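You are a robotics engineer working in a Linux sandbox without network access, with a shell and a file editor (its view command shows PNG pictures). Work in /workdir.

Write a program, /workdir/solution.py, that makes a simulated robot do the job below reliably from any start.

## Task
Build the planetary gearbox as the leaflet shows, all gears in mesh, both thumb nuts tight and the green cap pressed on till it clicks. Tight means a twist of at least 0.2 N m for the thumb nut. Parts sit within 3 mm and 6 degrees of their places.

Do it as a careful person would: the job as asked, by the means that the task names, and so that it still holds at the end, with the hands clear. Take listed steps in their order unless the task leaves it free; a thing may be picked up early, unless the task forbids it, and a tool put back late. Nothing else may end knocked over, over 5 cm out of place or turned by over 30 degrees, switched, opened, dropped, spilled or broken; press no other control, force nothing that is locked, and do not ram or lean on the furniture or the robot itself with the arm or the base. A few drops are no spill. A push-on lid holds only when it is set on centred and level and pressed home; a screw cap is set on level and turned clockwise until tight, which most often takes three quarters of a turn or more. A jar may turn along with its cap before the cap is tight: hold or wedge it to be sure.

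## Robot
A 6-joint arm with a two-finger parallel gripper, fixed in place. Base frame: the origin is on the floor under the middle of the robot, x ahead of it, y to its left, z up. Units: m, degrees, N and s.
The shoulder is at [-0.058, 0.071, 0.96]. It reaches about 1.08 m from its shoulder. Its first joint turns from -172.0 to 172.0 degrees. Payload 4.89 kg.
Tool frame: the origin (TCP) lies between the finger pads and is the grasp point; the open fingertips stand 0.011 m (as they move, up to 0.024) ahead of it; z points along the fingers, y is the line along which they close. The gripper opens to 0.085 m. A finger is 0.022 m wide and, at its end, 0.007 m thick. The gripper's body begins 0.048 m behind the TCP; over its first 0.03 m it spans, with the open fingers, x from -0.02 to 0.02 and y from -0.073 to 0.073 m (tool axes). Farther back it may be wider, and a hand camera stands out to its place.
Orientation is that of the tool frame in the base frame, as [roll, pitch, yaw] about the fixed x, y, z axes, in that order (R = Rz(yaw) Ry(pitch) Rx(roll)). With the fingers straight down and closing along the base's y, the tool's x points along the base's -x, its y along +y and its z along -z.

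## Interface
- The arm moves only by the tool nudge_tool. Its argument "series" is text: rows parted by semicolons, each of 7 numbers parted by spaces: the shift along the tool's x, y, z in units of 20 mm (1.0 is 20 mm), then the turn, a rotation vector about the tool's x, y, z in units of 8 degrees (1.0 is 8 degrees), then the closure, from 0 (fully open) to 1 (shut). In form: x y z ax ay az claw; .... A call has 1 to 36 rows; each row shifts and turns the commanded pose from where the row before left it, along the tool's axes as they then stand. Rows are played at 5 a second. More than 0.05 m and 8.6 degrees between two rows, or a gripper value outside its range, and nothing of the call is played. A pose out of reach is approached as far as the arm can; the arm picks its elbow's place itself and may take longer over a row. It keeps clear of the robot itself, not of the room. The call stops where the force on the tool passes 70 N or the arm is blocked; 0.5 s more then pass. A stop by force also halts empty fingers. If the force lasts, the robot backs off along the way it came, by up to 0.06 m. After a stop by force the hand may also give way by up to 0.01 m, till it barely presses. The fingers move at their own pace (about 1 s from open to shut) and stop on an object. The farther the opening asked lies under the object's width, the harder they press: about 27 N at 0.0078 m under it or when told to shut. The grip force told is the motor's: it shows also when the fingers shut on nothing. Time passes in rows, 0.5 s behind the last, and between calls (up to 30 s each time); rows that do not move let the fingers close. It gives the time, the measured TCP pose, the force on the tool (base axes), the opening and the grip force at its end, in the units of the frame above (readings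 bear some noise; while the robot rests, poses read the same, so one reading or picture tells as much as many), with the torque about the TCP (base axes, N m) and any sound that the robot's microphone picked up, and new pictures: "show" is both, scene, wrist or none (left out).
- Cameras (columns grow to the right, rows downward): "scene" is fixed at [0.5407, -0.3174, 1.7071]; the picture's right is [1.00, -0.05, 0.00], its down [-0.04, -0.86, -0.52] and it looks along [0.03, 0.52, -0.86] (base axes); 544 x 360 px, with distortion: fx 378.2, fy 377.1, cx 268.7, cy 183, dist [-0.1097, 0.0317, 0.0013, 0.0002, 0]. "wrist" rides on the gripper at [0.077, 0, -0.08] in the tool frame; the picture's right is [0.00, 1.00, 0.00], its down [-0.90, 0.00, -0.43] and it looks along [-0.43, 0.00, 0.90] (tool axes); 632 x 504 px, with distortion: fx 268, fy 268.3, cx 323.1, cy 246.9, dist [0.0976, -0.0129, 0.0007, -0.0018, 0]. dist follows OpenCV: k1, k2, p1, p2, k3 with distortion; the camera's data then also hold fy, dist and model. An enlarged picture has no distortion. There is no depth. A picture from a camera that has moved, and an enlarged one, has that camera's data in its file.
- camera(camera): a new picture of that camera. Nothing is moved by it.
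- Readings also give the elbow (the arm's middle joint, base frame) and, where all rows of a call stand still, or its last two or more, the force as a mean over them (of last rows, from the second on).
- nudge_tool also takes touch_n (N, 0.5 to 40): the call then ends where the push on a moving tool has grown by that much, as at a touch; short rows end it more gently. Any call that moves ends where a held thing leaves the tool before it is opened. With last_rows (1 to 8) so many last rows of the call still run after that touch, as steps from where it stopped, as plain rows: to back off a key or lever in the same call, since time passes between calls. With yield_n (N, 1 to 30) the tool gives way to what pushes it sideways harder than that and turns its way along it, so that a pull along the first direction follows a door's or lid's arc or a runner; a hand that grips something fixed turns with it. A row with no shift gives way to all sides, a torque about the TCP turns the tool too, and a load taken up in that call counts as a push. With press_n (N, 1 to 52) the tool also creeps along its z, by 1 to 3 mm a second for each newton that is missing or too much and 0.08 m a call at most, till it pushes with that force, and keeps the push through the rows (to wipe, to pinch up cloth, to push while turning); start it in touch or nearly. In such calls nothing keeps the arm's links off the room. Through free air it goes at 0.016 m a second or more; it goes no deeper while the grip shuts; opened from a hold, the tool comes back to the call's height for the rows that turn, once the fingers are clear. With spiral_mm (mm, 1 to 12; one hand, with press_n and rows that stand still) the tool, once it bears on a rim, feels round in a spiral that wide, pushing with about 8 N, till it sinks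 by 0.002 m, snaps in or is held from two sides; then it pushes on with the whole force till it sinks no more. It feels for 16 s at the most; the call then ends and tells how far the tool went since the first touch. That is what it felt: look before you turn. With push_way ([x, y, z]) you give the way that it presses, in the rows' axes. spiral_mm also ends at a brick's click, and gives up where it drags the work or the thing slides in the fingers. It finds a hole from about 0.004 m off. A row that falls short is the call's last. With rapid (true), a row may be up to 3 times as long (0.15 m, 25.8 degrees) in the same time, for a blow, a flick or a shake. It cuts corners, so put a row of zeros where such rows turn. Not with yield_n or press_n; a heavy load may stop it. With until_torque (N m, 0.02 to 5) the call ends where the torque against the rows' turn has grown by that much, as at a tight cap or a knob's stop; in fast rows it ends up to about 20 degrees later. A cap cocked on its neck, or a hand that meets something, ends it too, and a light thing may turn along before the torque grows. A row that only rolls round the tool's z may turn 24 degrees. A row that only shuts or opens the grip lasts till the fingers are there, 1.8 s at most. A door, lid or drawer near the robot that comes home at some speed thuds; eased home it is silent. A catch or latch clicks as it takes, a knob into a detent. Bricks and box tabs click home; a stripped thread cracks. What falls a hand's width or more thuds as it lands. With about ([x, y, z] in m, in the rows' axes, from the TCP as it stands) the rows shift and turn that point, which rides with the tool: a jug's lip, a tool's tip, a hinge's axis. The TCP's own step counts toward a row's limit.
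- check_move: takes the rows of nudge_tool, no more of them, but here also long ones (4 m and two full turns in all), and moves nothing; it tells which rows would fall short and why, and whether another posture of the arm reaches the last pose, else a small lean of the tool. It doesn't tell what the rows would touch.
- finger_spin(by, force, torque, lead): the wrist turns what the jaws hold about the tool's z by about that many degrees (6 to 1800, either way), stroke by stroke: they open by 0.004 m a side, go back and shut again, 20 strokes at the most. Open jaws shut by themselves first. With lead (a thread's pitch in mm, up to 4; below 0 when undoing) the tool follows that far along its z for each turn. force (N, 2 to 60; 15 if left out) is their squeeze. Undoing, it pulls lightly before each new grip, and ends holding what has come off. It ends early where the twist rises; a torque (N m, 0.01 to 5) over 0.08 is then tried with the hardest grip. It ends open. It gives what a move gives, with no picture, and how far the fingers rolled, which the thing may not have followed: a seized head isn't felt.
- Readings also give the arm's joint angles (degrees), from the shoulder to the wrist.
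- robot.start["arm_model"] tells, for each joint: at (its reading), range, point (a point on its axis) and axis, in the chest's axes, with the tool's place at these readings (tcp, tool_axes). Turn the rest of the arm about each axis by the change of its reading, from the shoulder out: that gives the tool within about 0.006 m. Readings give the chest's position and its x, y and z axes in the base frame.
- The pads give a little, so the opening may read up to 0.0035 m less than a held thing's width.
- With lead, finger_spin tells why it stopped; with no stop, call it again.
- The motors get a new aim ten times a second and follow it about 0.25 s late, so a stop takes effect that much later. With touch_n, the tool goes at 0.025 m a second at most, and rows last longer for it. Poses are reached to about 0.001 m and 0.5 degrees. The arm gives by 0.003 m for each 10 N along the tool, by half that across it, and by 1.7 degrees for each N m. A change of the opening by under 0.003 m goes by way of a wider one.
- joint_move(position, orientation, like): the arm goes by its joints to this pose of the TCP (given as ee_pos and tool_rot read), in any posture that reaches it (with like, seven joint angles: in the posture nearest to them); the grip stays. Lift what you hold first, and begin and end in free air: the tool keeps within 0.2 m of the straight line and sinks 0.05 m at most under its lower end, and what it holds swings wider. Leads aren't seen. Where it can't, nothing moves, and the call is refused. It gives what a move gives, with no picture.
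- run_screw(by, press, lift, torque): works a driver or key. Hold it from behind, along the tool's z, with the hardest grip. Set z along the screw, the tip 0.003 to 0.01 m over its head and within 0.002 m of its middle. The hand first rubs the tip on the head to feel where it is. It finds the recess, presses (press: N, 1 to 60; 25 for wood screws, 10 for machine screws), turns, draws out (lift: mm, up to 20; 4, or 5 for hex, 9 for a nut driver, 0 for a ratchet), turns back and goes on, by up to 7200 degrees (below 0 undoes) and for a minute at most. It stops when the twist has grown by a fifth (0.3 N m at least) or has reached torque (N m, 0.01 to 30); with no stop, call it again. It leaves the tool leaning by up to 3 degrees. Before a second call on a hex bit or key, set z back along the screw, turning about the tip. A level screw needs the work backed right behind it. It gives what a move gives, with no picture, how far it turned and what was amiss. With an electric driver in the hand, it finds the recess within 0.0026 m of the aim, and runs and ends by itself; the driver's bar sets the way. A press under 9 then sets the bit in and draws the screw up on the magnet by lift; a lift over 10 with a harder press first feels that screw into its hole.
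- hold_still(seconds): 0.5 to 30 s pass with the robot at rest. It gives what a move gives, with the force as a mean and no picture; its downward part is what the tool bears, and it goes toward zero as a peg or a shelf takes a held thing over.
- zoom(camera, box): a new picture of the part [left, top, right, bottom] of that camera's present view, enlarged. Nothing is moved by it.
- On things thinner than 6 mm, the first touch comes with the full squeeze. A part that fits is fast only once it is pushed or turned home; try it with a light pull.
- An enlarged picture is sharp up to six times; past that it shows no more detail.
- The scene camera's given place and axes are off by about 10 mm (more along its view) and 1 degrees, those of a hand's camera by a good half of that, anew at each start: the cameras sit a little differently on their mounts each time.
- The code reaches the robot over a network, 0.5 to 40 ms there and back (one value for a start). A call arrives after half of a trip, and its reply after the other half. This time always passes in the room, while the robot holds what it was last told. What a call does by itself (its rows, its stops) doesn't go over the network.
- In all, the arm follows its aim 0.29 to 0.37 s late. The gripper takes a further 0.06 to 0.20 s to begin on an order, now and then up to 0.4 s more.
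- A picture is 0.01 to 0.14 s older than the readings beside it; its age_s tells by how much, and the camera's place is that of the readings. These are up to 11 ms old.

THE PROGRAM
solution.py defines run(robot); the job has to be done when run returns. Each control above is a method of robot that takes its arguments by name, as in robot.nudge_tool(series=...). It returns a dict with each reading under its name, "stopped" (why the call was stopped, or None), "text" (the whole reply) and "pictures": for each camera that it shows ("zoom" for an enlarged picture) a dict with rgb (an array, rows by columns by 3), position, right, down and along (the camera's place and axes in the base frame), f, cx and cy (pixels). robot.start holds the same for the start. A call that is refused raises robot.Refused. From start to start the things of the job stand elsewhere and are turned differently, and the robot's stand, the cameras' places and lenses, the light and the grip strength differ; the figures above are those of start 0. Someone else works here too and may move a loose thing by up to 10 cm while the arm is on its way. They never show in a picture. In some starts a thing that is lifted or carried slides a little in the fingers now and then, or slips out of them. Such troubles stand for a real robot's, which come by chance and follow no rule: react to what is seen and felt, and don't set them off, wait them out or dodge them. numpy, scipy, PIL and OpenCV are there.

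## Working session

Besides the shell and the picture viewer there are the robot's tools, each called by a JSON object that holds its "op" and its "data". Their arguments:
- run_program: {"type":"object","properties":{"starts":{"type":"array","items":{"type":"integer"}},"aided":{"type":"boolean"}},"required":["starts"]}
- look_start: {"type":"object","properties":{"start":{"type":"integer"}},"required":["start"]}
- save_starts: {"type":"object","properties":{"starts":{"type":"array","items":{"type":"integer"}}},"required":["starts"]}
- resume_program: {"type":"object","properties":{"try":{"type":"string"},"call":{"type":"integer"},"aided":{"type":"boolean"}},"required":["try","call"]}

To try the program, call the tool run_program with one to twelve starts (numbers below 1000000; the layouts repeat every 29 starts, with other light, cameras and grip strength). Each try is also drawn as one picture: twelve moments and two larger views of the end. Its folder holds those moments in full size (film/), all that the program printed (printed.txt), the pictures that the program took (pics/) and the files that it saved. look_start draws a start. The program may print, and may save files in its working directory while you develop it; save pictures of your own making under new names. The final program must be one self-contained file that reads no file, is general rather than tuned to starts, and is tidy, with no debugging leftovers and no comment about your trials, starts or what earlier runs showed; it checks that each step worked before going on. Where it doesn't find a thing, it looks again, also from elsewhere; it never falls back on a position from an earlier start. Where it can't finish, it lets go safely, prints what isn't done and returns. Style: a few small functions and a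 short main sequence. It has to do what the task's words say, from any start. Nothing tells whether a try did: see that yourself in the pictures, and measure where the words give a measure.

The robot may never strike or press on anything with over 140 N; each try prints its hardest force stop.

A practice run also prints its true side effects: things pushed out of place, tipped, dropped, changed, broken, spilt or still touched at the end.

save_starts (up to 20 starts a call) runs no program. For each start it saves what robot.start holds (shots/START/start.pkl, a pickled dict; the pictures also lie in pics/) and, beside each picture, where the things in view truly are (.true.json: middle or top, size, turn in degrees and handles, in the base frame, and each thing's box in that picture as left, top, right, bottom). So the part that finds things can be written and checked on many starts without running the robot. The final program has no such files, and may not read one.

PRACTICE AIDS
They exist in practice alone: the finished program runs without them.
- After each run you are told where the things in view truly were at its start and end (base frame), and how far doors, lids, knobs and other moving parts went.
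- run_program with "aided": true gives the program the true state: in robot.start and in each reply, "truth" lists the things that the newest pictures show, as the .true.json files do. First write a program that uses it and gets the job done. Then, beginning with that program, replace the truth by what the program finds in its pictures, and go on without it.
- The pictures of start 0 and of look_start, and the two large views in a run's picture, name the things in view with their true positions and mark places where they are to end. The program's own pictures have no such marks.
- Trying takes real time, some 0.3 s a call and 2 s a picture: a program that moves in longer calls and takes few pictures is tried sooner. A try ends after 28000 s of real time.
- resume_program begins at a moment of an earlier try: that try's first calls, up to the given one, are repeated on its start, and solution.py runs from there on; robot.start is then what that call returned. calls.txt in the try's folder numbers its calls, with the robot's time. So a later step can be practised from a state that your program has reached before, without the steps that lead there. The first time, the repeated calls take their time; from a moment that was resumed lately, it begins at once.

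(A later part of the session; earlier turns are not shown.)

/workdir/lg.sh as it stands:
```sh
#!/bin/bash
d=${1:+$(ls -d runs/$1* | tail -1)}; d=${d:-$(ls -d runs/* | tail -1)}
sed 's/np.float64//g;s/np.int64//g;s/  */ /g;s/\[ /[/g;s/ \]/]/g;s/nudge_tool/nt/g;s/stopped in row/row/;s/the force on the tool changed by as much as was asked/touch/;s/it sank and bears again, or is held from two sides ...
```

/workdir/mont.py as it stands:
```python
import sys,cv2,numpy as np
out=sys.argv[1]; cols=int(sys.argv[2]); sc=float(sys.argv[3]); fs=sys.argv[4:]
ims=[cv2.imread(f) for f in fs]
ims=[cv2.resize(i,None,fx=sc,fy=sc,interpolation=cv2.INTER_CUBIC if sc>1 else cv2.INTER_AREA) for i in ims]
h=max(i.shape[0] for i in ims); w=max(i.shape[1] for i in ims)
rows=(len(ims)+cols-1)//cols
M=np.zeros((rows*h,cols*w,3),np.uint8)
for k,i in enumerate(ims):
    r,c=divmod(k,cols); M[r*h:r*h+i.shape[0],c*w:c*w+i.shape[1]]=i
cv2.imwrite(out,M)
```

```bash
cd /workdir && cat src/f_*.py src/g_*.py
```

```text
# ---------------------------------------------------------------- finding things

# Height of each part's plainest face, and the ranges of its hue, saturation and brightness.
LOOKS = {
    "base": (11.1, (-20, 160), (0, 100), (0, 255)),
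    "carrier": (8, (95, 120), (90, 255), (0, 255)),
    "short spacer": (11, (-20, 160), (0, 80), (140, 255)),
    "long spacer": (18, (-20, 160), (0, 80), (0, 135)),
    "ring": (11, (-20, 160), (0, 70), (0, 225)),
    "planet": (20.3, (5, 16), (85, 255), (0, 255)),
    "sun": (21.2, (17, 35), (100, 255), (0, 255)),
    "nut": (14, (15, 35), (75, 255), (0, 255)),
    "crank": (8, (-10, 6), (85, 255), (0, 255)),
    "cap": (12, (50, 90), (70, 255), (0, 255)),
}


def has_colour(name, rgb):
    hsv = cv2.cvtColor(rgb, cv2.COLOR_RGB2HSV).astype(int)
    hsv[..., 0] = (hsv[..., 0] + 20) % 180 - 20
    low, high = np.transpose(LOOKS[name][1:])
    return ((hsv >= low) & (hsv <= high)).all(-1)


def looks_like(view, name, T):
    """Whether the picture has the part's colour where the part would be."""
    _, pixels, normals = view.outline(SHAPES[name], T)
    inside = (pixels - 1.2 * view.scale(T) * normals).astype(np.float32)
    return len(pixels) > 20 and has_colour(name, cv2.remap(view.rgb, inside[None], None, cv2.INTER_NEAREST)).mean() > 0.3


def sightings(view, name, table):
    """Poses, with their support, of the upright parts of one kind that a wide picture shows."""
    shape = SHAPES[name]
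    rim = shape.edges[(shape.edges[:, 0, 2] == LOOKS[name][0]) & (shape.edges[:, 3, 2] > 0)]
    points, normals = rim[:, 0], rim[:, 2]
    grain = max(1.0, shape.radius / 35)
    span = int(300 / grain)
    middle = view.on_level(view.size / 2, table + points[0, 2])
    corners = np.float32(view.size * [[0, 0], [1, 0], [1, 1], [0, 1]])
    level = np.float32((view.on_level(corners, middle[2]) - middle)[:, :2] / grain + span)
    field = edge_field(cv2.warpPerspective(view.rgb, cv2.getPerspectiveTransform(corners, level), (2 * span, 2 * span)))
    poses = turns(shape, np.eye(4))
    scores = np.array([correlate(field, apply(T, points)[:, :2] / grain + span, apply(T, normals)[:, :2], span)
                       for T in poses])
    best = scores.max(0)
    peaks = np.argwhere((best > 0.25) & (best == cv2.dilate(best, np.ones((31, 31)))))
    for row, column in peaks:
        T = pose(*middle[:2] + grain * np.array([column - span, row - span]), table) @ poses[scores[:, row, column].argmax()]
        if view.shows(view.project(apply(T, points))).mean() > 0.85 and looks_like(view, name, T):
            yield search(view, shape, turns(shape, T) if shape.period < 90 else [T], 3, STANDING)


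def stereo_points(one, other):
    """The places of the marks that both pictures show."""
    sift = cv2.SIFT_create(contrastThreshold=0.02)
    (marks, looks), (more, more_looks) = (sift.detectAndCompute(view.rgb, None) for view in (one, other))
    pairs = np.array([(marks[best.queryIdx].pt, more[best.trainIdx].pt)
                      for best, second in cv2.BFMatcher().knnMatch(looks, more_looks, k=2)
                      if best.distance < 0.7 * second.distance]).reshape(-1, 2, 2)
    first, second = one.rays(pairs[:, 0]), other.rays(pairs[:, 1])
    shift, across = other.camera[:3, 3] - one.camera[:3, 3], np.cross(first, second)
    depth = (np.cross(shift, second) * across).sum(1) / ((across ** 2).sum(1) + 1e-12)
    return (one.camera[:3, 3] + depth[:, None] * first)[(abs(unit(across) @ shift) < 2) & (depth > 100)]


def standing_sheet(points, table, centre):
    """The leaflet among these points: its pose (origin at its foot, x along it, z up it) and its width."""
    points = points[(points[:, 2] > table + 30) & (np.linalg.norm(points - centre, axis=1) < 650)]
    if len(points) < 30:
        raise Trouble("the leaflet is not in view")
    trios = points[np.random.default_rng(0).integers(len(points), size=(400, 3))]
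    normals = unit(np.cross(trios[:, 1] - trios[:, 0], trios[:, 2] - trios[:, 0]))
    near = abs(((points - trios[:, :1]) * normals[:, None]).sum(2)) < 5
    sheet = points[near[(near.sum(1) * (abs(abs(normals[:, 2]) - 0.45) < 0.35)).argmax()]]
    middle = sheet.mean(0)
    back = np.linalg.svd(sheet - middle, full_matrices=False)[2][2]
    back *= -np.sign(back[2])
    along = unit(np.cross(back, [0, 0, 1]))
    up = np.cross(along, back)
    ends = np.percentile((sheet - middle) @ along, [0.5, 99.5])
    T = pose(*middle + along * ends.mean() + up * (table - middle[2]) / up[2])
    T[:3, :3] = np.c_[along, back, up]
    return T, np.ptp(ends) + 50


def true_mount(views, mount, base):
    """The camera's mount and the base's pose that best explain pictures from many sides."""
    shape, hands = SHAPES["base"], [view.camera @ inv(mount) for view in views]
    fits = [search(view, shape, [base], 20, FREE)[0] for view in views]
    for reach in (4, 2.5):
        matches = [view.match(shape, T, reach) for view, T in zip(views, fits)]

        def errors(change):
            T = base @ pose(*change[6:])
            return np.concatenate([view.misfit(match, T, hand @ mount @ screw(change[:6])) * np.sqrt(match[3])
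                                   for view, match, hand in zip(views, matches, hands)])

        change = least_squares(errors, np.zeros(10), loss="soft_l1", f_scale=0.5).x
        mount, base = mount @ screw(change[:6]), base @ pose(*change[6:])
        fits = [base] * len(views)
        for view, hand in zip(views, hands):
            view.camera = hand @ mount
    return mount, base, [view.support(shape, base) for view in views]


# ---------------------------------------------------------------- the bench

CLEAR_OF_ALL, CLEAR_OF_SHAFT = 360.0, 108.0


class Part:
    def __init__(self, name, T, support=1.0):
        self.name, self.shape, self.pose, self.support = name, SHAPES[name], T, support

    def middle(self):
        return apply(self.pose, self.shape.middle)


class Bench:
    """What is known of the table: the leaflet, the base, the loose parts and the fitted ones."""

    def __init__(self, robot):
        self.arm, self.table = Arm(robot), 740.0
        self.leaflet, self.foot = np.zeros((0, 3)), None
        self.base, self.loose, self.fitted = None, [], []

    def gearbox(self):
        return [self.base, *self.fitted] if self.base else []

    def obstacles(self, but=None):
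        return np.vstack([self.leaflet] + [apply(part.pose, part.shape.cloud)
                                           for part in self.gearbox() + self.loose if part is not but])

    def go(self, goal, height=CLEAR_OF_SHAFT):
        """Up, across and down to the goal, as much higher as the leaflet asks for."""
        arm = self.arm
        for lift in np.linspace(height, CLEAR_OF_ALL, 6):
            start, end = (at_height(hand, max(hand[2, 3], self.table + lift)) for hand in (arm.aim, goal))
            if all(clearance(hand, arm.opening, self.leaflet) > 15 for hand in between(start, end, 30)):
                break
        if arm.move(start, end, goal, rest=2):
            raise Trouble(f"the arm was stopped: {arm.reply['stopped']}")

    def overlook(self, point, margin):
        self.go(at_height(facing(point, CLEAR_OF_ALL), self.table + CLEAR_OF_ALL), CLEAR_OF_ALL)
        return self.arm.look(point, margin)

    def set_leaflet(self, views):
        self.foot, width = standing_sheet(stereo_points(*views), self.table, self.base.pose[:3, 3])
        along, up = np.mgrid[-width / 2:width / 2:12, 0:310:12].reshape(2, -1)
        self.leaflet = apply(self.foot, np.c_[along, 0 * up, up])


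def find_base(bench):
    """Looks for the base, first where the scene camera points and then round about."""
    picture = bench.arm.robot.start["pictures"]["scene"]
    scene = View(picture, picture_pose(picture))
    for shift in [(0, 0), *disc(150, sides=5), *disc(320, sides=8)]:
        view = bench.overlook(scene.on_level(scene.centre, bench.table) + [*shift, 0], 220)
        T, support = max(sightings(view, "base", bench.table), key=lambda fit: fit[1], default=(None, 0))
        if support > 0.55:
            return Part("base", T)
    raise Trouble("the base is nowhere in sight")


def calibrate(bench):
    """Finds the base, the leaflet, the table's height and how the camera really sits on the hand."""
    arm = bench.arm
    bench.base = find_base(bench)
    centre = bench.base.pose[:3, 3]
    above = at_height(facing(centre, CLEAR_OF_ALL), bench.table + CLEAR_OF_ALL)
    pair = []
    for side in (-35, 35):
        bench.go(above @ pose(0, side))
        pair.append(arm.look(centre, 1000))
    bench.set_leaflet(pair)
    views, upright = [], pose(*centre, yaw_of(above))
    for lean_x, lean_y, yaw, distance in (
            (0, 5, 0, 360), (0, 5, -90, 330), (0, 20, -130, 140), (28, 10, -60, 140), (-28, 0, -30, 140),
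            (0, -25, 0, 130), (0, 0, 0, 115), (0, 22, 0, 130), (28, 0, 30, 140), (-28, 10, 60, 140),
            (0, 20, 130, 140), (0, 5, 90, 330)):
        hand = upright @ screw([0, 0, 0, lean_x, lean_y, 0]) @ pose(yaw=yaw) @ pose(-30, 0, distance)
        if reachable(hand) and clearance(hand, arm.opening, bench.leaflet) > 35:
            bench.go(hand)
            views.append(arm.look(apply(bench.base.pose, bench.base.shape.corners), 15))
    mount, T, supports = true_mount(views, arm.mount, bench.base.pose)
    log("calibration", unscrew(inv(arm.mount) @ mount), unscrew(T), np.array(supports))
    if len(views) < 4 or min(supports) < 0.35:
        raise Trouble("the pictures of the base do not agree")
    for view in pair:
        view.camera = view.camera @ inv(arm.mount) @ mount
    arm.mount, bench.base.pose, bench.table = mount, T, T[2, 3]
    bench.set_leaflet(pair)


def note_parts(bench, view, names):
    """Adds the loose parts in a wide picture to those known; the better of two at one place counts."""
    eye = view.camera[:3, 3]
    printed = bench.leaflet[bench.leaflet[:, 2] > bench.table + 18] - eye
    for name in names:
        for T, support in sightings(view, name, bench.table + 2):
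            on_leaflet = np.linalg.norm(np.cross(printed, unit(T[:3, 3] - eye)), axis=1).min() < 10
            rivals = [part for part in bench.loose if part.name == name and apart(part.pose, T) < 16]
            if support > (0.42 if name in ('planet', 'sun') else 0.6) and not on_leaflet and all(support > part.support for part in rivals):
                bench.loose = [part for part in bench.loose if part not in rivals] + [Part(name, T, support)]


def survey(bench, names):
    """Looks over the table in front of the leaflet."""
    foot = pose(*bench.foot[:3, 3], yaw_of(bench.foot))
    foot = foot @ pose((inv(foot) @ bench.base.pose)[0, 3])
    for along, out in ((140, 120), (420, 120), (420, 360), (140, 360), (-140, 360), (-420, 360), (-420, 120), (-140, 120)):
        note_parts(bench, bench.overlook(apply(foot, [along, -out, 0]), 200), names)
```

```bash
cd /workdir && cat src/h_*.py src/i_*.py x/dbg.py x/e6.py
```

```text
# ---------------------------------------------------------------- picking and placing

def look_at(bench, part, margin):
    others = [(other.shape, other.pose) for other in bench.gearbox() if other is not part
              and apart(other.pose, part.pose) < 200]
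    return bench.arm.look(apply(part.pose, part.shape.corners), margin, others)


def locate(bench, name):
    """Goes over the handiest loose part of this kind and measures it."""
    part = min((part for part in bench.loose if part.name == name),
               key=lambda part: apart(part.pose, bench.base.pose) + 1000 * (posture(pose(*part.middle()))[0] > 0.97))
    bench.go(facing(part.pose[:3, 3], 125, 40))
    view = look_at(bench, part, 18)
    part.pose, support = search(view, part.shape, turns(part.shape, part.pose), 15, STANDING)
    log("locate", name, unscrew(part.pose), support)
    overlay(view, [(part.shape, part.pose)], "loc " + name)
    return part, view


def lowest_point(hand, opening):
    return apply(hand, [(x, y, 0) for x in (-11, 11) for y in (-opening / 2 - 8, opening / 2 + 8)])[:, 2].min()


def choose_grip(bench, part):
    """The hand's pose on the part, and the part's width there."""
    obstacles = bench.obstacles(part)
    obstacles = obstacles[np.linalg.norm(obstacles - part.middle(), axis=1) < 350]
    choices = []
    for grip, width, dislike in GRIPS[part.name]:
        for lean in (0, -10, 10, -20, 20, -30, 30, -45, 45):
            held = grip @ screw([0, 0, abs(lean) / 20, 0, lean, 0]) @ pose(-np.clip(0.4 * lean, -8, 8))
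            hand = part.pose @ held
            if reachable(hand) and reachable(pose(z=60) @ hand):
                choices.append((dislike + 3 * abs(lean) + abs(posture(hand)[1]) / 20, held, width))
    choices.sort(key=lambda choice: choice[0])
    for _, held, width in choices:
        if all(clearance(pose(z=z) @ part.pose @ held, width + 10, obstacles) > 4 for z in (0, 25, 50)):
            return held, width
    raise Trouble(f"there is no room to take hold of the {part.name}")


def lower(arm, goal, gates, touch):
    """Straight down to the goal, slowly near the heights where things may meet."""
    heights = [arm.aim[2, 3] - goal[2, 3]]
    while heights[-1] > 0:
        near = any(-3 < heights[-1] - gate < 6 for gate in gates)
        heights.append(max(0, heights[-1] - (1.2 if near else 4)))
    return arm.play([pose(z=z) @ goal for z in heights[1:]], touch_n=touch)


def pick(bench, part, view):
    arm = bench.arm
    held, width = choose_grip(bench, part)
    above = pose(z=part.shape.height - held[2, 3] + 10)
    arm.opening = width + 10
    bench.go(above @ part.pose @ held)
    close = look_at(bench, part, 6)
    old = part.pose
    part.pose, support = refine([view, close], part.shape, part.pose, STANDING)
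    log(" second look", unscrew(inv(old) @ part.pose), support, "grip", unscrew(held), "width", arm.width)
    arm.settle(above @ part.pose @ held)
    if lower(arm, part.pose @ held, [0], 5):
        raise Trouble(f"the fingers met something beside the {part.name}")
    arm.set_fingers(0)
    hold = inv(arm.hand) @ part.pose
    log(" gripped", arm.width, arm.reply["grip_force"], arm.reply["ft_force"], "err", unscrew(hold @ held))
    hold[1, 3] = inv(held)[1, 3]
    if abs(arm.width - width) > 4:
        raise Trouble(f"the fingers missed the {part.name}")
    return hold


def measure_hold(bench, part, hold):
    arm = bench.arm
    part.pose = arm.hand @ hold
    view = arm.look(apply(part.pose, part.shape.corners), 5)
    for freedom in (FREE,):
        T, support = search(view, part.shape, [part.pose], 5, freedom)
        log("  hold", unscrew(inv(arm.hand) @ T @ inv(hold) @ pose(*hold[:3, 3])) - np.r_[hold[:3, 3], 0, 0, 0], support)
    overlay(view, [(part.shape, T)], "hold " + part.name)
    part.pose = T
    return inv(arm.hand) @ T


def choose_placing(bench, part, hold, seat, period):
    """The turn of the part on its seat that leaves the hand most room."""
    obstacles = bench.obstacles(part)
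    choices = []
    for yaw in np.arange(0, 360, period or 15):
        for short in (0, 4, 8, 12, 16, 20):
            hand = seat @ pose(z=short, yaw=yaw) @ inv(hold)
            gap = min(clearance(pose(z=z) @ hand, bench.arm.width + 8, obstacles) for z in (0, 20, 40, 80))
            if reachable(hand) and gap > 1.5:
                choices.append((abs(posture(hand)[1]) / 30 - min(gap, 15) + 2 * short, yaw, short))
                break
    if not choices:
        raise Trouble(f"there is no room to fit the {part.name} as it is held")
    log(" placing", min(choices))
    return min(choices)[1:]


def inspect(bench, parts):
    """Measures the base and these fitted parts anew."""
    view = look_at(bench, bench.base, 8)
    T, support = search(view, bench.base.shape, [bench.base.pose], 6, FLAT)
    log("  base", unscrew(inv(bench.base.pose) @ T), support)
    moved = T @ inv(bench.base.pose)
    for part in bench.gearbox():
        part.pose = moved @ part.pose
    for part in parts:
        view = look_at(bench, part, 5)
        U, s2 = search(view, part.shape, [part.pose], 3, FREE)
        T, support = U, s2
        log("  seen", part.name, unscrew(inv(part.pose) @ U), s2)
        overlay(view, [(part.shape, part.pose)], "seen " + part.name)
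        part.pose = part.pose @ pose(yaw=yaw_of(inv(part.pose) @ T))


def insert(bench, part, hold, seat, period, gates):
    arm = bench.arm
    yaw, short = choose_placing(bench, part, hold, seat, period)
    seat = seat @ pose(yaw=yaw)
    hover = at_height(seat, bench.table + 102) @ inv(hold)
    bench.go(hover, hover[2, 3] - bench.table)
    hold = measure_hold(bench, part, hold)
    goal = seat @ inv(hold)
    entry = pose(z=gates + 2.5) @ goal
    arm.move(at_height(entry, arm.aim[2, 3]), entry, step=5, touch_n=4)
    arm.settle(entry)
    log(" entry err", unscrew(inv(entry) @ arm.hand), arm.reply["ft_force"])
    if "spacer" not in part.name and part.name != "ring":
        lower(arm, goal, [gates, 10, 3], 6)
        log(" lowered", unscrew(inv(goal) @ arm.hand), arm.reply["ft_force"], arm.reply["wrist_torque"], arm.width)
    for _ in range(4):
        if arm.hand[2, 3] < goal[2, 3] + 1.5 or part.name in ("nut", "cap"):
            break
        stopped = arm.play([arm.aim] * 3, press_n=7, spiral_mm=2)
        arm.aim = arm.hand
        log(" down", unscrew(inv(goal) @ arm.hand), arm.reply["ft_force"], arm.reply["wrist_torque"], arm.width)
    else:
        measure_hold(bench, part, hold)
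        raise Trouble("not seated")
    if part.name == "nut":
        for _ in range(3):
            arm.note(arm.robot.finger_spin(by=1800, force=20, torque=0.3, lead=1.0))
            log(arm.reply["text"], unscrew(inv(goal) @ arm.hand))
            if arm.reply["stopped"]:
                break
        arm.settle(arm.hand)
    arm.set_fingers(arm.width + 8)
    part.pose = seat
    bench.loose.remove(part)
    bench.fitted.append(part)
    arm.move(pose(z=12) @ arm.aim, step=6)
    bench.go(at_height(arm.aim, bench.table + 130))
    if part.name == "cap":
        arm.set_fingers(0)
        bench.go(at_height(goal, seat[2, 3] + 16))
        lower(arm, at_height(goal, seat[2, 3] + 8), [0, 5], 3)
        log(" touch", unscrew(inv(seat) @ arm.hand), arm.reply["ft_force"])
        for force in (15, 30, 45):
            arm.play([arm.aim] * 8, press_n=force)
            log(arm.reply["text"], unscrew(inv(seat) @ arm.hand))
        arm.settle(pose(z=20) @ arm.hand)
        bench.go(at_height(arm.aim, bench.table + 130))


# ---------------------------------------------------------------- the leaflet's steps

SHAFT_TOP, POST_TOP = 91.0, 69.3

# Each part in its order: its name, the direction of its place from the shaft and the height of its seat.
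STEPS = [("carrier", 0, 16), ("short spacer", 0, 12), ("short spacer", 180, 12), ("ring", 0, 23),
         ("planet", 90, 24), ("planet", 210, 24), ("planet", 330, 24), ("sun", 0, 24),
         ("carrier", 0, 45), ("long spacer", 0, 34), ("long spacer", 180, 34), ("ring", 0, 52),
         ("planet", 90, 53), ("planet", 210, 53), ("planet", 330, 53), ("sun", 0, 53),
         ("nut", 0, 63), ("nut", 180, 63), ("crank", 0, 74), ("cap", 0, 83)]


def seat_for(bench, name, direction, height):
    """The part's pose when fitted, the turn that fits as well, and the heights over it where it may catch."""
    last = {part.name: part for part in bench.fitted}
    frame = bench.base.pose @ pose(z=height)

    def turn_of(part):
        return yaw_of(inv(frame) @ part.pose)

    if name in ("short spacer", "long spacer", "nut"):
        return frame @ pose(yaw=direction) @ pose(70), 15, POST_TOP - height
    if name == "ring":
        return frame, 180, POST_TOP - height
    if name == "planet":
        pin = turn_of(last["carrier"]) + direction
        return frame @ pose(yaw=pin) @ pose(30, yaw=15 - 3 * pin), 30, 20.3
    if name == "sun":
        wishes = [2 * (turn_of(last["carrier"]) + 90) - turn_of(planet) + 15 for planet in bench.fitted[-3:]]
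        log(" sun wishes", wrap(np.array(wishes), 30), wrap(4 * turn_of(last["carrier"]) + 15, 30))
        return frame @ pose(yaw=wishes[0] + wrap(np.array(wishes) - wishes[0], 30).mean()), 30, SHAFT_TOP - height
    if name == "cap":
        return frame, 15, SHAFT_TOP - height
    if "sun" in last:
        return frame @ pose(yaw=turn_of(last["sun"])), 60, 8
    return frame, 60, 7


def fit(bench, name, direction, height):
    part, view = locate(bench, name)
    hold = pick(bench, part, view)
    insert(bench, part, hold, *seat_for(bench, name, direction, height))
    carrier = [p for p in bench.fitted if p.name == "carrier"][-1]
    inspect(bench, [part] + ([carrier] if name in ("ring", "planet") else []) + (bench.fitted[-3:-1] if direction == 330 else []))


import pickle as _pk, time as _tm, os as _os, glob as _gl
np.set_printoptions(precision=2,suppress=True,linewidth=200)
cv2.setNumThreads(1)
_S={'arm':None,'t0':_tm.time(),'n':0}
def log(*a):
    t=_S['arm'].reply['time_s'] if _S['arm'] else 0
    with open('log.txt','a') as f: print(f"[{t:6.1f} c{_S['n']}]",*[round(float(x),2) if isinstance(x,(float,np.floating)) else x for x in a],file=f)
class _Rob:
    def __init__(s,r): s._r=r; s.start=r.start; s.Refused=r.Refused
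    def __getattr__(s,k):
        f=getattr(s._r,k)
        def g(**kw):
            _S['n']+=1; t0=_tm.time(); r=f(**kw)
            key=k+''.join('+'+o for o in kw if o in('touch_n','press_n','spiral_mm')); e=_S.setdefault('T',{}).setdefault(key,[0,0,0]); e[0]+=1; e[1]+=_tm.time()-t0
            if 'time_s' in r: e[2]+=r['time_s']-_S.get('ts',s.start['time_s']); _S['ts']=r['time_s']
            if k=='zoom':
                z=dict(r['pictures']['zoom']); z['rgb']=cv2.imencode('.jpg',z['rgb'],[1,97,cv2.IMWRITE_JPEG_SAMPLING_FACTOR,cv2.IMWRITE_JPEG_SAMPLING_FACTOR_444])[1]; a=_S['arm']
                with open('views.pkl','ab') as fo: _pk.dump(dict(n=_S['n'],pic=z,hand=a.hand,mount=a.mount,width=a.width,truth=r.get('truth')),fo)
            if r.get('truth'): _S['truth']=r['truth']
            if r.get('stopped') or r.get('sound') or k=='finger_spin': log('  !',k,(r.get('stopped') or '').split('; the comm')[0],r.get('sound'),r.get('ft_force'))
            return r
        return g
def overlay(view,items,tag):
    im=view.rgb[:,:,::-1].copy()
    for shape,T in items:
        for p in view.outline(shape,T)[1]: cv2.circle(im,tuple(int(round(v*4)) for v in p),3,(255,0,255),-1,cv2.LINE_AA,2)
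    cv2.putText(im,f"{_S['n']} {tag}",(5,20),0,0.6,(0,255,255),2)
    cv2.imwrite(f"o{_S['n']:04d}_{tag.replace(' ','_')}.jpg",im)

def times(): log('times',{k:[round(x) for x in v] for k,v in _S.pop('T',{}).items()},'cpu',_tm.process_time())
def _save(bench,k):
    r=bench.arm.robot; st=dict(k=k,n=_S['n'],t=_S['last_t'],mount=bench.arm.mount,lens=bench.arm.lens,aim=bench.arm.aim,opening=bench.arm.opening,table=bench.table,leaflet=bench.leaflet,foot=bench.foot,
        base=bench.base.pose,loose=[(p.name,p.pose) for p in bench.loose],fitted=[(p.name,p.pose) for p in bench.fitted],ee=bench.arm.reply['ee_pos'])
    _pk.dump(st,open(f'state{k}.pkl','wb')); log('=== step',k,STEPS[k] if k<20 else '', 'real',_tm.time()-_S['t0']); times()
def run(robot):
    robot=_Rob(robot); k0=0
    if robot.start['time_s']>1:
        st=_pk.load(open(RESUME,'rb')); robot.start.setdefault('pictures',{})['wrist']=st['lens']
        bench=Bench(robot); a=_S['arm']=bench.arm; a.mount,a.aim,a.opening=st['mount'],st['aim'],st['opening']
        bench.table,bench.leaflet,bench.foot=st['table'],st['leaflet'],st['foot']; bench.base=Part('base',st['base'])
        bench.loose=[Part(*p) for p in st['loose']]; bench.fitted=[Part(*p) for p in st['fitted']]; k0=st['k']; _S['n']=st['n']
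    else:
        bench=Bench(robot); _S['arm']=bench.arm
        calibrate(bench); survey(bench,list(GRIPS))
        for n in GRIPS: log(n,*[f"{p.support:.2f}{p.pose[:3,3].round().astype(int)}" for p in sorted(bench.loose,key=lambda p:-p.support) if p.name==n])
    for k in range(k0,UPTO+1):
        bench.arm.play([bench.arm.aim]); _S['last_t']=bench.arm.reply['time_s']; _save(bench,k)
        if k<UPTO: fit(bench,*STEPS[k])
    if 'experiment' in globals(): experiment(bench)
```

View /workdir/runs/015_start5/film.png

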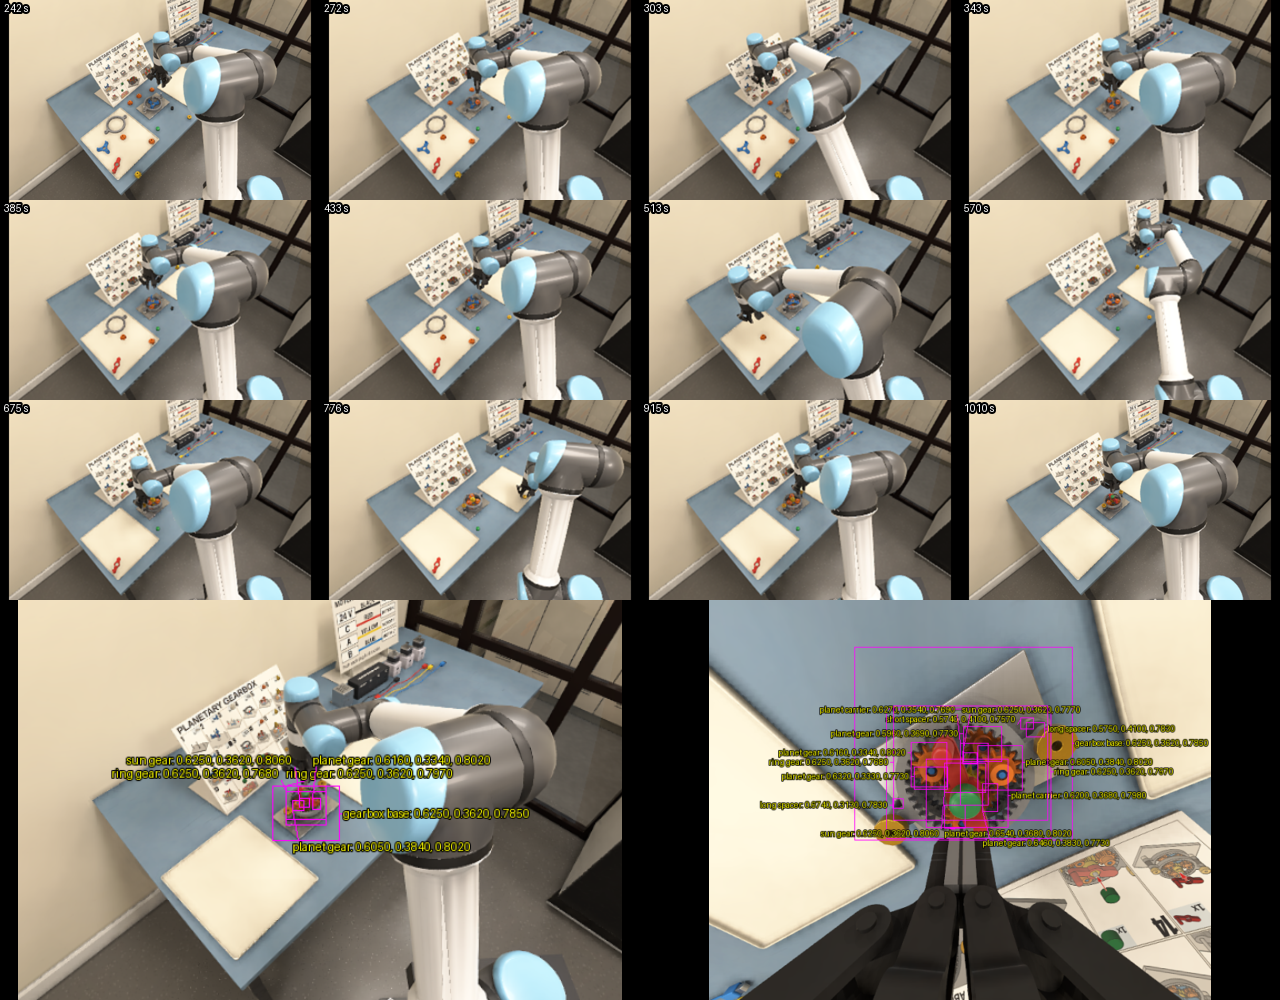

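```bash
cd /workdir && ls runs runs/015_start5 && ./lg.sh 015 | cut -c1-420 | tail -150; cat runs/015_start5/printed.txt | head -50
```

```text
runs:
002_start0
003_start0
004_start0
005_start0
006_start0
006_start1
006_start12
006_start14
006_start4
006_start5
006_start7
006_start8
007_start0
007_start5
008_start5
009_start5
010_start5
011_start5
012_start5
013_start5
014_start5
015_start5

runs/015_start5:
calls.txt
film
film.png
log.txt
o0125_loc_planet.jpg
o0132_hold_planet.jpg
o0140_seen_planet.jpg
o0141_seen_carrier.jpg
o0144_loc_planet.jpg
o0151_hold_planet.jpg
o0159_seen_planet.jpg
o0160_seen_carrier.jpg
o0163_loc_planet.jpg
o0170_hold_planet.jpg
o0178_seen_planet.jpg
o0179_seen_carrier.jpg
o0180_seen_planet.jpg
o0181_seen_planet.jpg
o0184_loc_sun.jpg
o0191_hold_sun.jpg
o0199_seen_sun.jpg
o0202_loc_carrier.jpg
o0209_hold_carrier.jpg
o0217_seen_carrier.jpg
o0220_loc_long_spacer.jpg
o0227_hold_long_spacer.jpg
o0235_seen_long_spacer.jpg
o0238_loc_long_spacer.jpg
o0245_hold_long_spacer.jpg
o0253_seen_long_spacer.jpg
o0256_loc_ring.jpg
o0263_hold_ring.jpg
o0271_seen_ring.jpg
o0272_seen_carrier.jpg
o0275_loc_planet.jpg
o0282_hold_planet.jpg
o0290_seen_planet.jpg
o0291_seen_carrier.jpg
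o0294_loc_planet.jpg
o0301_hold_planet.jpg
o0309_seen_planet.jpg
o0310_seen_carrier.jpg
o0313_loc_planet.jpg
o0320_hold_planet.jpg
o0328_seen_planet.jpg
o0329_seen_carrier.jpg
o0330_seen_planet.jpg
o0331_seen_planet.jpg
o0334_loc_sun.jpg
o0341_hold_sun.jpg
o0349_seen_sun.jpg
o0352_loc_nut.jpg
o0359_hold_nut.jpg
o0371_seen_nut.jpg
o0374_loc_nut.jpg
o0381_hold_nut.jpg
o0393_seen_nut.jpg
o0396_loc_crank.jpg
o0403_hold_crank.jpg
o0411_seen_crank.jpg
o0414_loc_cap.jpg
o0421_hold_cap.jpg
o0437_seen_cap.jpg
pics
printed.txt
solution.py
state10.pkl
state11.pkl
state12.pkl
state13.pkl
state14.pkl
state15.pkl
state16.pkl
state17.pkl
state18.pkl
state19.pkl
state20.pkl
state4.pkl
state5.pkl
state6.pkl
state7.pkl
state8.pkl
state9.pkl
views.pkl
width: 0.0383
grip_force: 0.1
joint angles: [26.8, 33.6, 0.0, 93.8, 126.8, 89.9, 152.7]
elbow: [0.2679, 0.1102, 1.3135]
chest position: [0.0001, -0.0, 0.9601]
chest axes: [[1.0, 0.0, 0.0], [0.0, 1.0, 0.0], [0.0, 0.0, 1.0]]
fingers rolled: 900.0
strokes: 6 [-2.09 1.44 -1. 1.75 0.19 -80.85]
[736.3 c365] ! finger_spin the twist at the wrist rose to the torque asked for None [-0.9, 0.2, 0.0]
[760.9 c365] time_s: 760.9
ee_pos: [0.574, 0.4105, 0.8327]
tool_rot: [-179.7, 0.0, 164.4]
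ft_force: [-0.9, 0.2, 0.0]
mean force: [-0.17, 0.05, -0.3]
wrist_torque: [-0.02, -0.01, 0.01]
width: 0.0383
grip_force: 0.0
joint angles: [26.9, 33.5, 0.0, 94.1, 127.4, 90.2, 42.5]
elbow: [0.2641, 0.1156, 1.3142]
chest position: [0.0001, -0.0, 0.9601]
chest axes: [[1.0, 0.0, 0.0], [0.0, 1.0, 0.0], [0.0, 0.0, 1.0]]
fingers rolled: 119.0
strokes: 3
stopped: the twist at the wrist rose to the torque asked for [-2.07 1.1 -0.91 0.9 -0.7 29.45]
[765.6 c370] base [0.04 0.21 0. 0. 0. 0.71] 0.78
[765.6 c371] seen nut [-0.5 0.09 1.09 -1.18 0.17 4.41] 0.79
[766.9 c372] === step 17 ('nut', 180, 63) real 1570.84
[766.9 c372] times {'nt': [8, 21, 17], 'zoom': [5, 7, 0], 'joint_move': [3, 4, 3], 'nt+touch_n': [3, 16, 6], 'finger_spin': [3, 707, 148]} cpu 22.38
[770.8 c374] locate nut [683.85 37.26 745.24 0. 0. 48.12] 0.79
[773.5 c376] second look [-0.02 0.05 -0.44 0. 0. 0.04] 0.75 grip [0. 0. 4.5 0. 0. 135.] width 34.1
[777.9 c379] gripped 25.8 33.6 [0.2, -0.2, 0.1] err [0.51 0.28 0.31 0.2 -0. 0.06]
[777.9 c379] placing ((-4.2280024999042976), (105), 0)
[781.9 c381] hold [0.32 0.09 0.16 0.7 -0.33 0.03] 0.78
[785.0 c383] entry err [0.12 0.02 -0.32 -0. 0.17 -0.02] [-0.1, -1.1, -1.4]
[785.0 c384] ! nt row 4: touch None [-0.9, 0.3, 0.9]
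[786.4 c384] lowered [0.55 0.09 6.48 -0. 0.17 -0.02] [-0.9, 0.3, 0.9] [-0.02, -0.02, -0.02] 25.8
[786.4 c385] ! finger_spin None [-0.1, -1.0, -0.5]
[851.2 c385] time_s: 851.2
ee_pos: [0.6746, 0.3126, 0.8354]
tool_rot: [-179.7, -0.8, 46.0]
ft_force: [-0.1, -1.0, -0.5]
mean force: [-0.07, -0.02, -0.07]
wrist_torque: [0.01, -0.01, -0.04]
width: 0.0389
grip_force: 0.0
joint angles: [15.5, 36.5, 0.0, 88.6, 125.6, 89.4, 149.5]
elbow: [0.3004, 0.0756, 1.3011]
chest position: [0.0001, -0.0, 0.9601]
chest axes: [[1.0, 0.0, 0.0], [0.0, 1.0, 0.0], [0.0, 0.0, 1.0]]
fingers rolled: 1050.0
strokes: 7 [1.37 0.2 4.49 -0.2 0.39 -150.12]
[851.2 c386] ! finger_spin None [0.6, 0.3, -0.9]
[914.6 c386] time_s: 914.6
ee_pos: [0.6745, 0.3125, 0.8336]
tool_rot: [179.9, -0.9, 46.0]
ft_force: [0.6, 0.3, -0.9]
mean force: [-0.02, -0.11, -0.15]
wrist_torque: [-0.02, -0.01, 0.03]
width: 0.0389
grip_force: 0.1
joint angles: [15.6, 36.5, 0.0, 88.9, 126.2, 89.6, 149.6]
elbow: [0.2988, 0.0737, 1.3]
chest position: [0.0001, -0.0, 0.9601]
chest axes: [[1.0, 0.0, 0.0], [0.0, 1.0, 0.0], [0.0, 0.0, 1.0]]
fingers rolled: 900.0
strokes: 6 [1.38 0.42 2.69 -0.47 0.87 -150.11]
[914.6 c387] ! finger_spin the twist at the wrist rose to the torque asked for None [0.2, 0.3, -0.2]
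[938.7 c387] time_s: 938.7
ee_pos: [0.6743, 0.3122, 0.834]
tool_rot: [-179.7, 1.3, -125.4]
ft_force: [0.2, 0.3, -0.2]
mean force: [0.07, 0.01, 0.0]
wrist_torque: [0.0, 0.01, -0.01]
width: 0.0394
grip_force: 0.1
joint angles: [15.5, 36.4, 0.0, 89.3, 126.8, 89.4, -39.0]
elbow: [0.3033, 0.0757, 1.298]
chest position: [0.0001, -0.0, 0.9601]
chest axes: [[1.0, 0.0, 0.0], [0.0, 1.0, 0.0], [0.0, 0.0, 1.0]]
fingers rolled: 39.0
strokes: 2
stopped: the twist at the wrist rose to the torque asked for [1.5 0.56 3.1 0.6 0.73 38.48]
[943.4 c392] base [-0.12 -0.17 0. 0. 0. -0.23] 0.79
[943.4 c393] seen nut [-0.63 0.36 1.35 0.01 -0.26 -2.18] 0.64
[944.7 c394] === step 18 ('crank', 0, 74) real 2254.54
[944.7 c394] times {'nt': [8, 21, 17], 'zoom': [5, 8, 0], 'joint_move': [3, 6, 2], 'nt+touch_n': [3, 14, 6], 'finger_spin': [3, 634, 152]} cpu 24.07
[949.0 c396] locate crank [261.23 536.42 744.12 0. 0. 167.46] 0.75
[953.4 c398] second look [0.13 0.06 0.36 0. 0. -0.02] 0.74 grip [-23. 0. 1.5 0. 0. 0.] width 28.0
[958.9 c401] gripped 17.8 33.8 [0.1, -0.1, 0.3] err [0.08 -1.04 -0.23 -0.1 0. 0.14]
[958.9 c401] placing ((-2.151481830380904), (120), 0)
[963.4 c403] hold [-0.03 -0.14 -0.35 0.27 0.34 -0.52] 0.66
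[965.9 c405] entry err [0.12 -0.53 -0.14 -0.03 -0.06 -0.12] [-0.3, -0.2, 0.5]
[968.3 c406] lowered [-0.31 0.31 0.07 -0.03 -0.06 -0.12] [-1.0, -0.3, 0.5] [-0.01, 0.0, -0.03] 17.8
[972.2 c410] base [0.04 0.24 0. 0. 0. 0.09] 0.66
[972.2 c411] seen crank [-0.1 0.1 -0.26 0.46 0.23 -0.03] 0.75
[973.6 c412] === step 19 ('cap', 0, 83) real 2346.81
[973.6 c412] times {'nt': [8, 42, 20], 'zoom': [5, 10, 0], 'joint_move': [2, 3, 2], 'nt+touch_n': [3, 36, 7]} cpu 25.46
[976.0 c414] locate cap [462.31 334.89 739.78 0. 0. 0.] 0.93
[978.6 c416] second look [-0.06 0.04 0.34 0. 0. 0.] 0.91 grip [0. 0. 2.5 -0. -0. -150.] width 31.9
[983.1 c419] gripped 21.5 33.8 [0.0, 0.5, -0.4] err [-1.04 -0.74 0.02 -0.1 -0. -0.1]
[983.1 c419] placing ((-3.289829679038407), (210), 0)
[986.6 c421] hold [-0.05 -0.1 -0.05 -0. -1.79 -0.] 0.89
[988.7 c423] entry err [-0.1 0.22 0.12 0.2 -0.19 -0.18] [0.6, 0.3, 0.7]
[991.1 c424] lowered [-0.12 -0.51 0.62 0.2 -0.19 -0.18] [0.3, 0.5, 0.3] [0.02, 0.01, 0.02] 21.5
[998.2 c430] ! nt row 4: touch None [-0.8, 0.9, 0.6]
[999.6 c430] touch [-0.06 0.09 14.02 2.2 0.17 -150.07] [-0.8, 0.9, 0.6]
[1001.8 c431] time_s: 1001.8
ee_pos: [0.6241, 0.3612, 0.8596]
tool_rot: [-179.7, 1.6, -164.0]
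ft_force: [-2.4, -1.3, 15.2]
mean force: [-2.74, -0.87, 13.42]
wrist_torque: [-0.05, 0.17, 0.03]
width: 0.0002
grip_force: 23.6
joint angles: [21.3, 32.2, 0.0, 92.0, 125.8, 90.4, 5.3]
elbow: [0.2704, 0.0873, 1.3193]
joints allow a turn about the tool's z of: [170.0, -180.0]
chest position: [-0.0002, -0.0002, 0.9601]
chest axes: [[1.0, 0.0, 0.0004], [0.0, 1.0, 0.0002], [-0.0004, -0.0002, 1.0]]
heard: snap [0.16 -0.37 12.72 2.2 0.17 -150.07]
[1004.0 c432] time_s: 1004.0
ee_pos: [0.6244, 0.3613, 0.8594]
tool_rot: [-179.7, 1.7, -164.0]
ft_force: [-6.3, -2.7, 30.6]
mean force: [-5.72, -2.11, 27.91]
wrist_torque: [-0.13, 0.27, 0.04]
width: 0.0002
grip_force: 24.0
joint angles: [21.3, 32.3, 0.0, 92.0, 126.0, 90.4, 5.2]
elbow: [0.2704, 0.0873, 1.3193]
joints allow a turn about the tool's z of: [170.0, -180.0]
chest position: [-0.0006, -0.0004, 0.96]
chest axes: [[1.0, 0.0, 0.0007], [0.0, 1.0, 0.0004], [-0.0007, -0.0004, 1.0]] [0.46 -0.18 12.52 2.33 0.2 -150.07]
[1006.2 c433] time_s: 1006.2
ee_pos: [0.6246, 0.3615, 0.8593]
tool_rot: [-179.8, 1.9, -163.9]
ft_force: [-9.0, -4.5, 44.6]
mean force: [-8.96, -3.73, 43.19]
wrist_torque: [-0.12, 0.43, 0.0]
width: 0.0002
grip_force: 24.0
joint angles: [21.3, 32.4, 0.0, 92.1, 126.2, 90.4, 5.2]
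elbow: [0.2712, 0.0885, 1.3189]
joints allow a turn about the tool's z of: [170.0, -180.0]
chest position: [-0.001, -0.0005, 0.96]
chest axes: [[1.0, 0.0, 0.0011], [0.0, 1.0, 0.0006], [-0.0011, -0.0006, 1.0]] [0.66 0.14 12.42 2.56 0.41 -149.96]
[1008.8 c436] base [0.17 -0.18 0. 0. 0. 0.08] 0.78
[1008.8 c437] seen cap [-0.12 -0.13 -0.72 -0.79 1.35 -0.] 0.92
[1010.1 c438] === step 20 real 2477.69
[1010.1 c438] times {'nt': [11, 36, 20], 'zoom': [5, 9, 0], 'joint_move': [3, 9, 3], 'nt+touch_n': [4, 25, 7], 'nt+press_n': [3, 51, 7]} cpu 26.99
```

```bash
cd /workdir && python3 mont.py v/m.png 3 0.8 runs/015_start5/o0352* runs/015_start5/o0359* runs/015_start5/o0371* runs/015_start5/o0374* runs/015_start5/o0381* runs/015_start5/o0393* runs/015_start5/o0411* runs/015_start5/o0421* runs/015_start5/o0437*; ls v | head -100; ls x; ls runs/002_start0/pics runs/003_start0/pics | head -50
```

```text
a.png
b.png
c.png
d_base0.png
d_base1.png
d_base10.png
d_base2.png
d_base3.png
d_base4.png
d_base5.png
d_base6.png
d_base7.png
d_base8.png
d_base9.png
d_cap0.png
d_cap1.png
d_cap2.png
d_carrier0.png
d_carrier1.png
d_carrier2.png
d_crank0.png
d_crank1.png
d_crank2.png
d_nut0.png
d_nut1.png
d_nut2.png
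d_planet0.png
d_planet1.png
d_planet2.png
d_ring0.png
d_ring1.png
d_ring2.png
d_sun0.png
d_sun1.png
d_sun2.png
e00.png
e01.png
e02.png
e03.png
e04.png
e05.png
e06.png
e07.png
e08.png
e09.png
e10.png
e11.png
e12.png
e13.png
e14.png
e15.png
e16.png
e17.png
e18.png
e19.png
e20.png
e21.png
e22.png
e23.png
e24.png
e25.png
e26.png
m.png
m0.png
m1.png
m12.png
m14.png
m4.png
m5.png
m7.png
m8.png
o1.txt
s00_scene.png
s00_wrist.png
s01_scene.png
s01_wrist.png
s02_scene.png
s02_wrist.png
s03_scene.png
s03_wrist.png
s04_scene.png
s04_wrist.png
s05_scene.png
s05_wrist.png
s06_scene.png
s06_wrist.png
s07_scene.png
s07_wrist.png
s08_scene.png
s08_wrist.png
s09_scene.png
s09_wrist.png
s10_scene.png
s10_wrist.png
s11_scene.png
s11_wrist.png
s12_scene.png
s12_wrist.png
s13_scene.png
s13_wrist.png
basefit.py
cal0.npy
cal0.py
dbg.py
det0.py
det1.pkl
det1.py
det1b.py
det2.pkl
det2.py
dims.py
e1.py
e2.py
e3.py
e4.py
e5.py
e6.py
lib0.py
rect.py
t1.py
t2.py
t3.py
vw.py
x1.py
x2.py
x3.py
x4.py
runs/002_start0/pics:
000_scene.json
000_scene.png
000_wrist.json
000_wrist.png
001_zoom.json
001_zoom.png
002_zoom.json
002_zoom.png
003_zoom.json
003_zoom.png
004_zoom.json
004_zoom.png
005_zoom.json
005_zoom.png
006_zoom.json
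006_zoom.png
007_zoom.json
007_zoom.png
008_zoom.json
008_zoom.png
009_zoom.json
009_zoom.png

runs/003_start0/pics:
000_scene.json
000_scene.png
000_wrist.json
000_wrist.png
001_wrist.json
001_wrist.png
007_zoom.json
007_zoom.png
012_zoom.json
012_zoom.png
013_wrist.json
013_wrist.png
020_zoom.json
020_zoom.png
026_zoom.json
026_zoom.png
032_zoom.json
032_zoom.png
033_wrist.json
033_wrist.png
039_zoom.json
039_zoom.png
045_zoom.json
045_zoom.png
051_zoom.json
```

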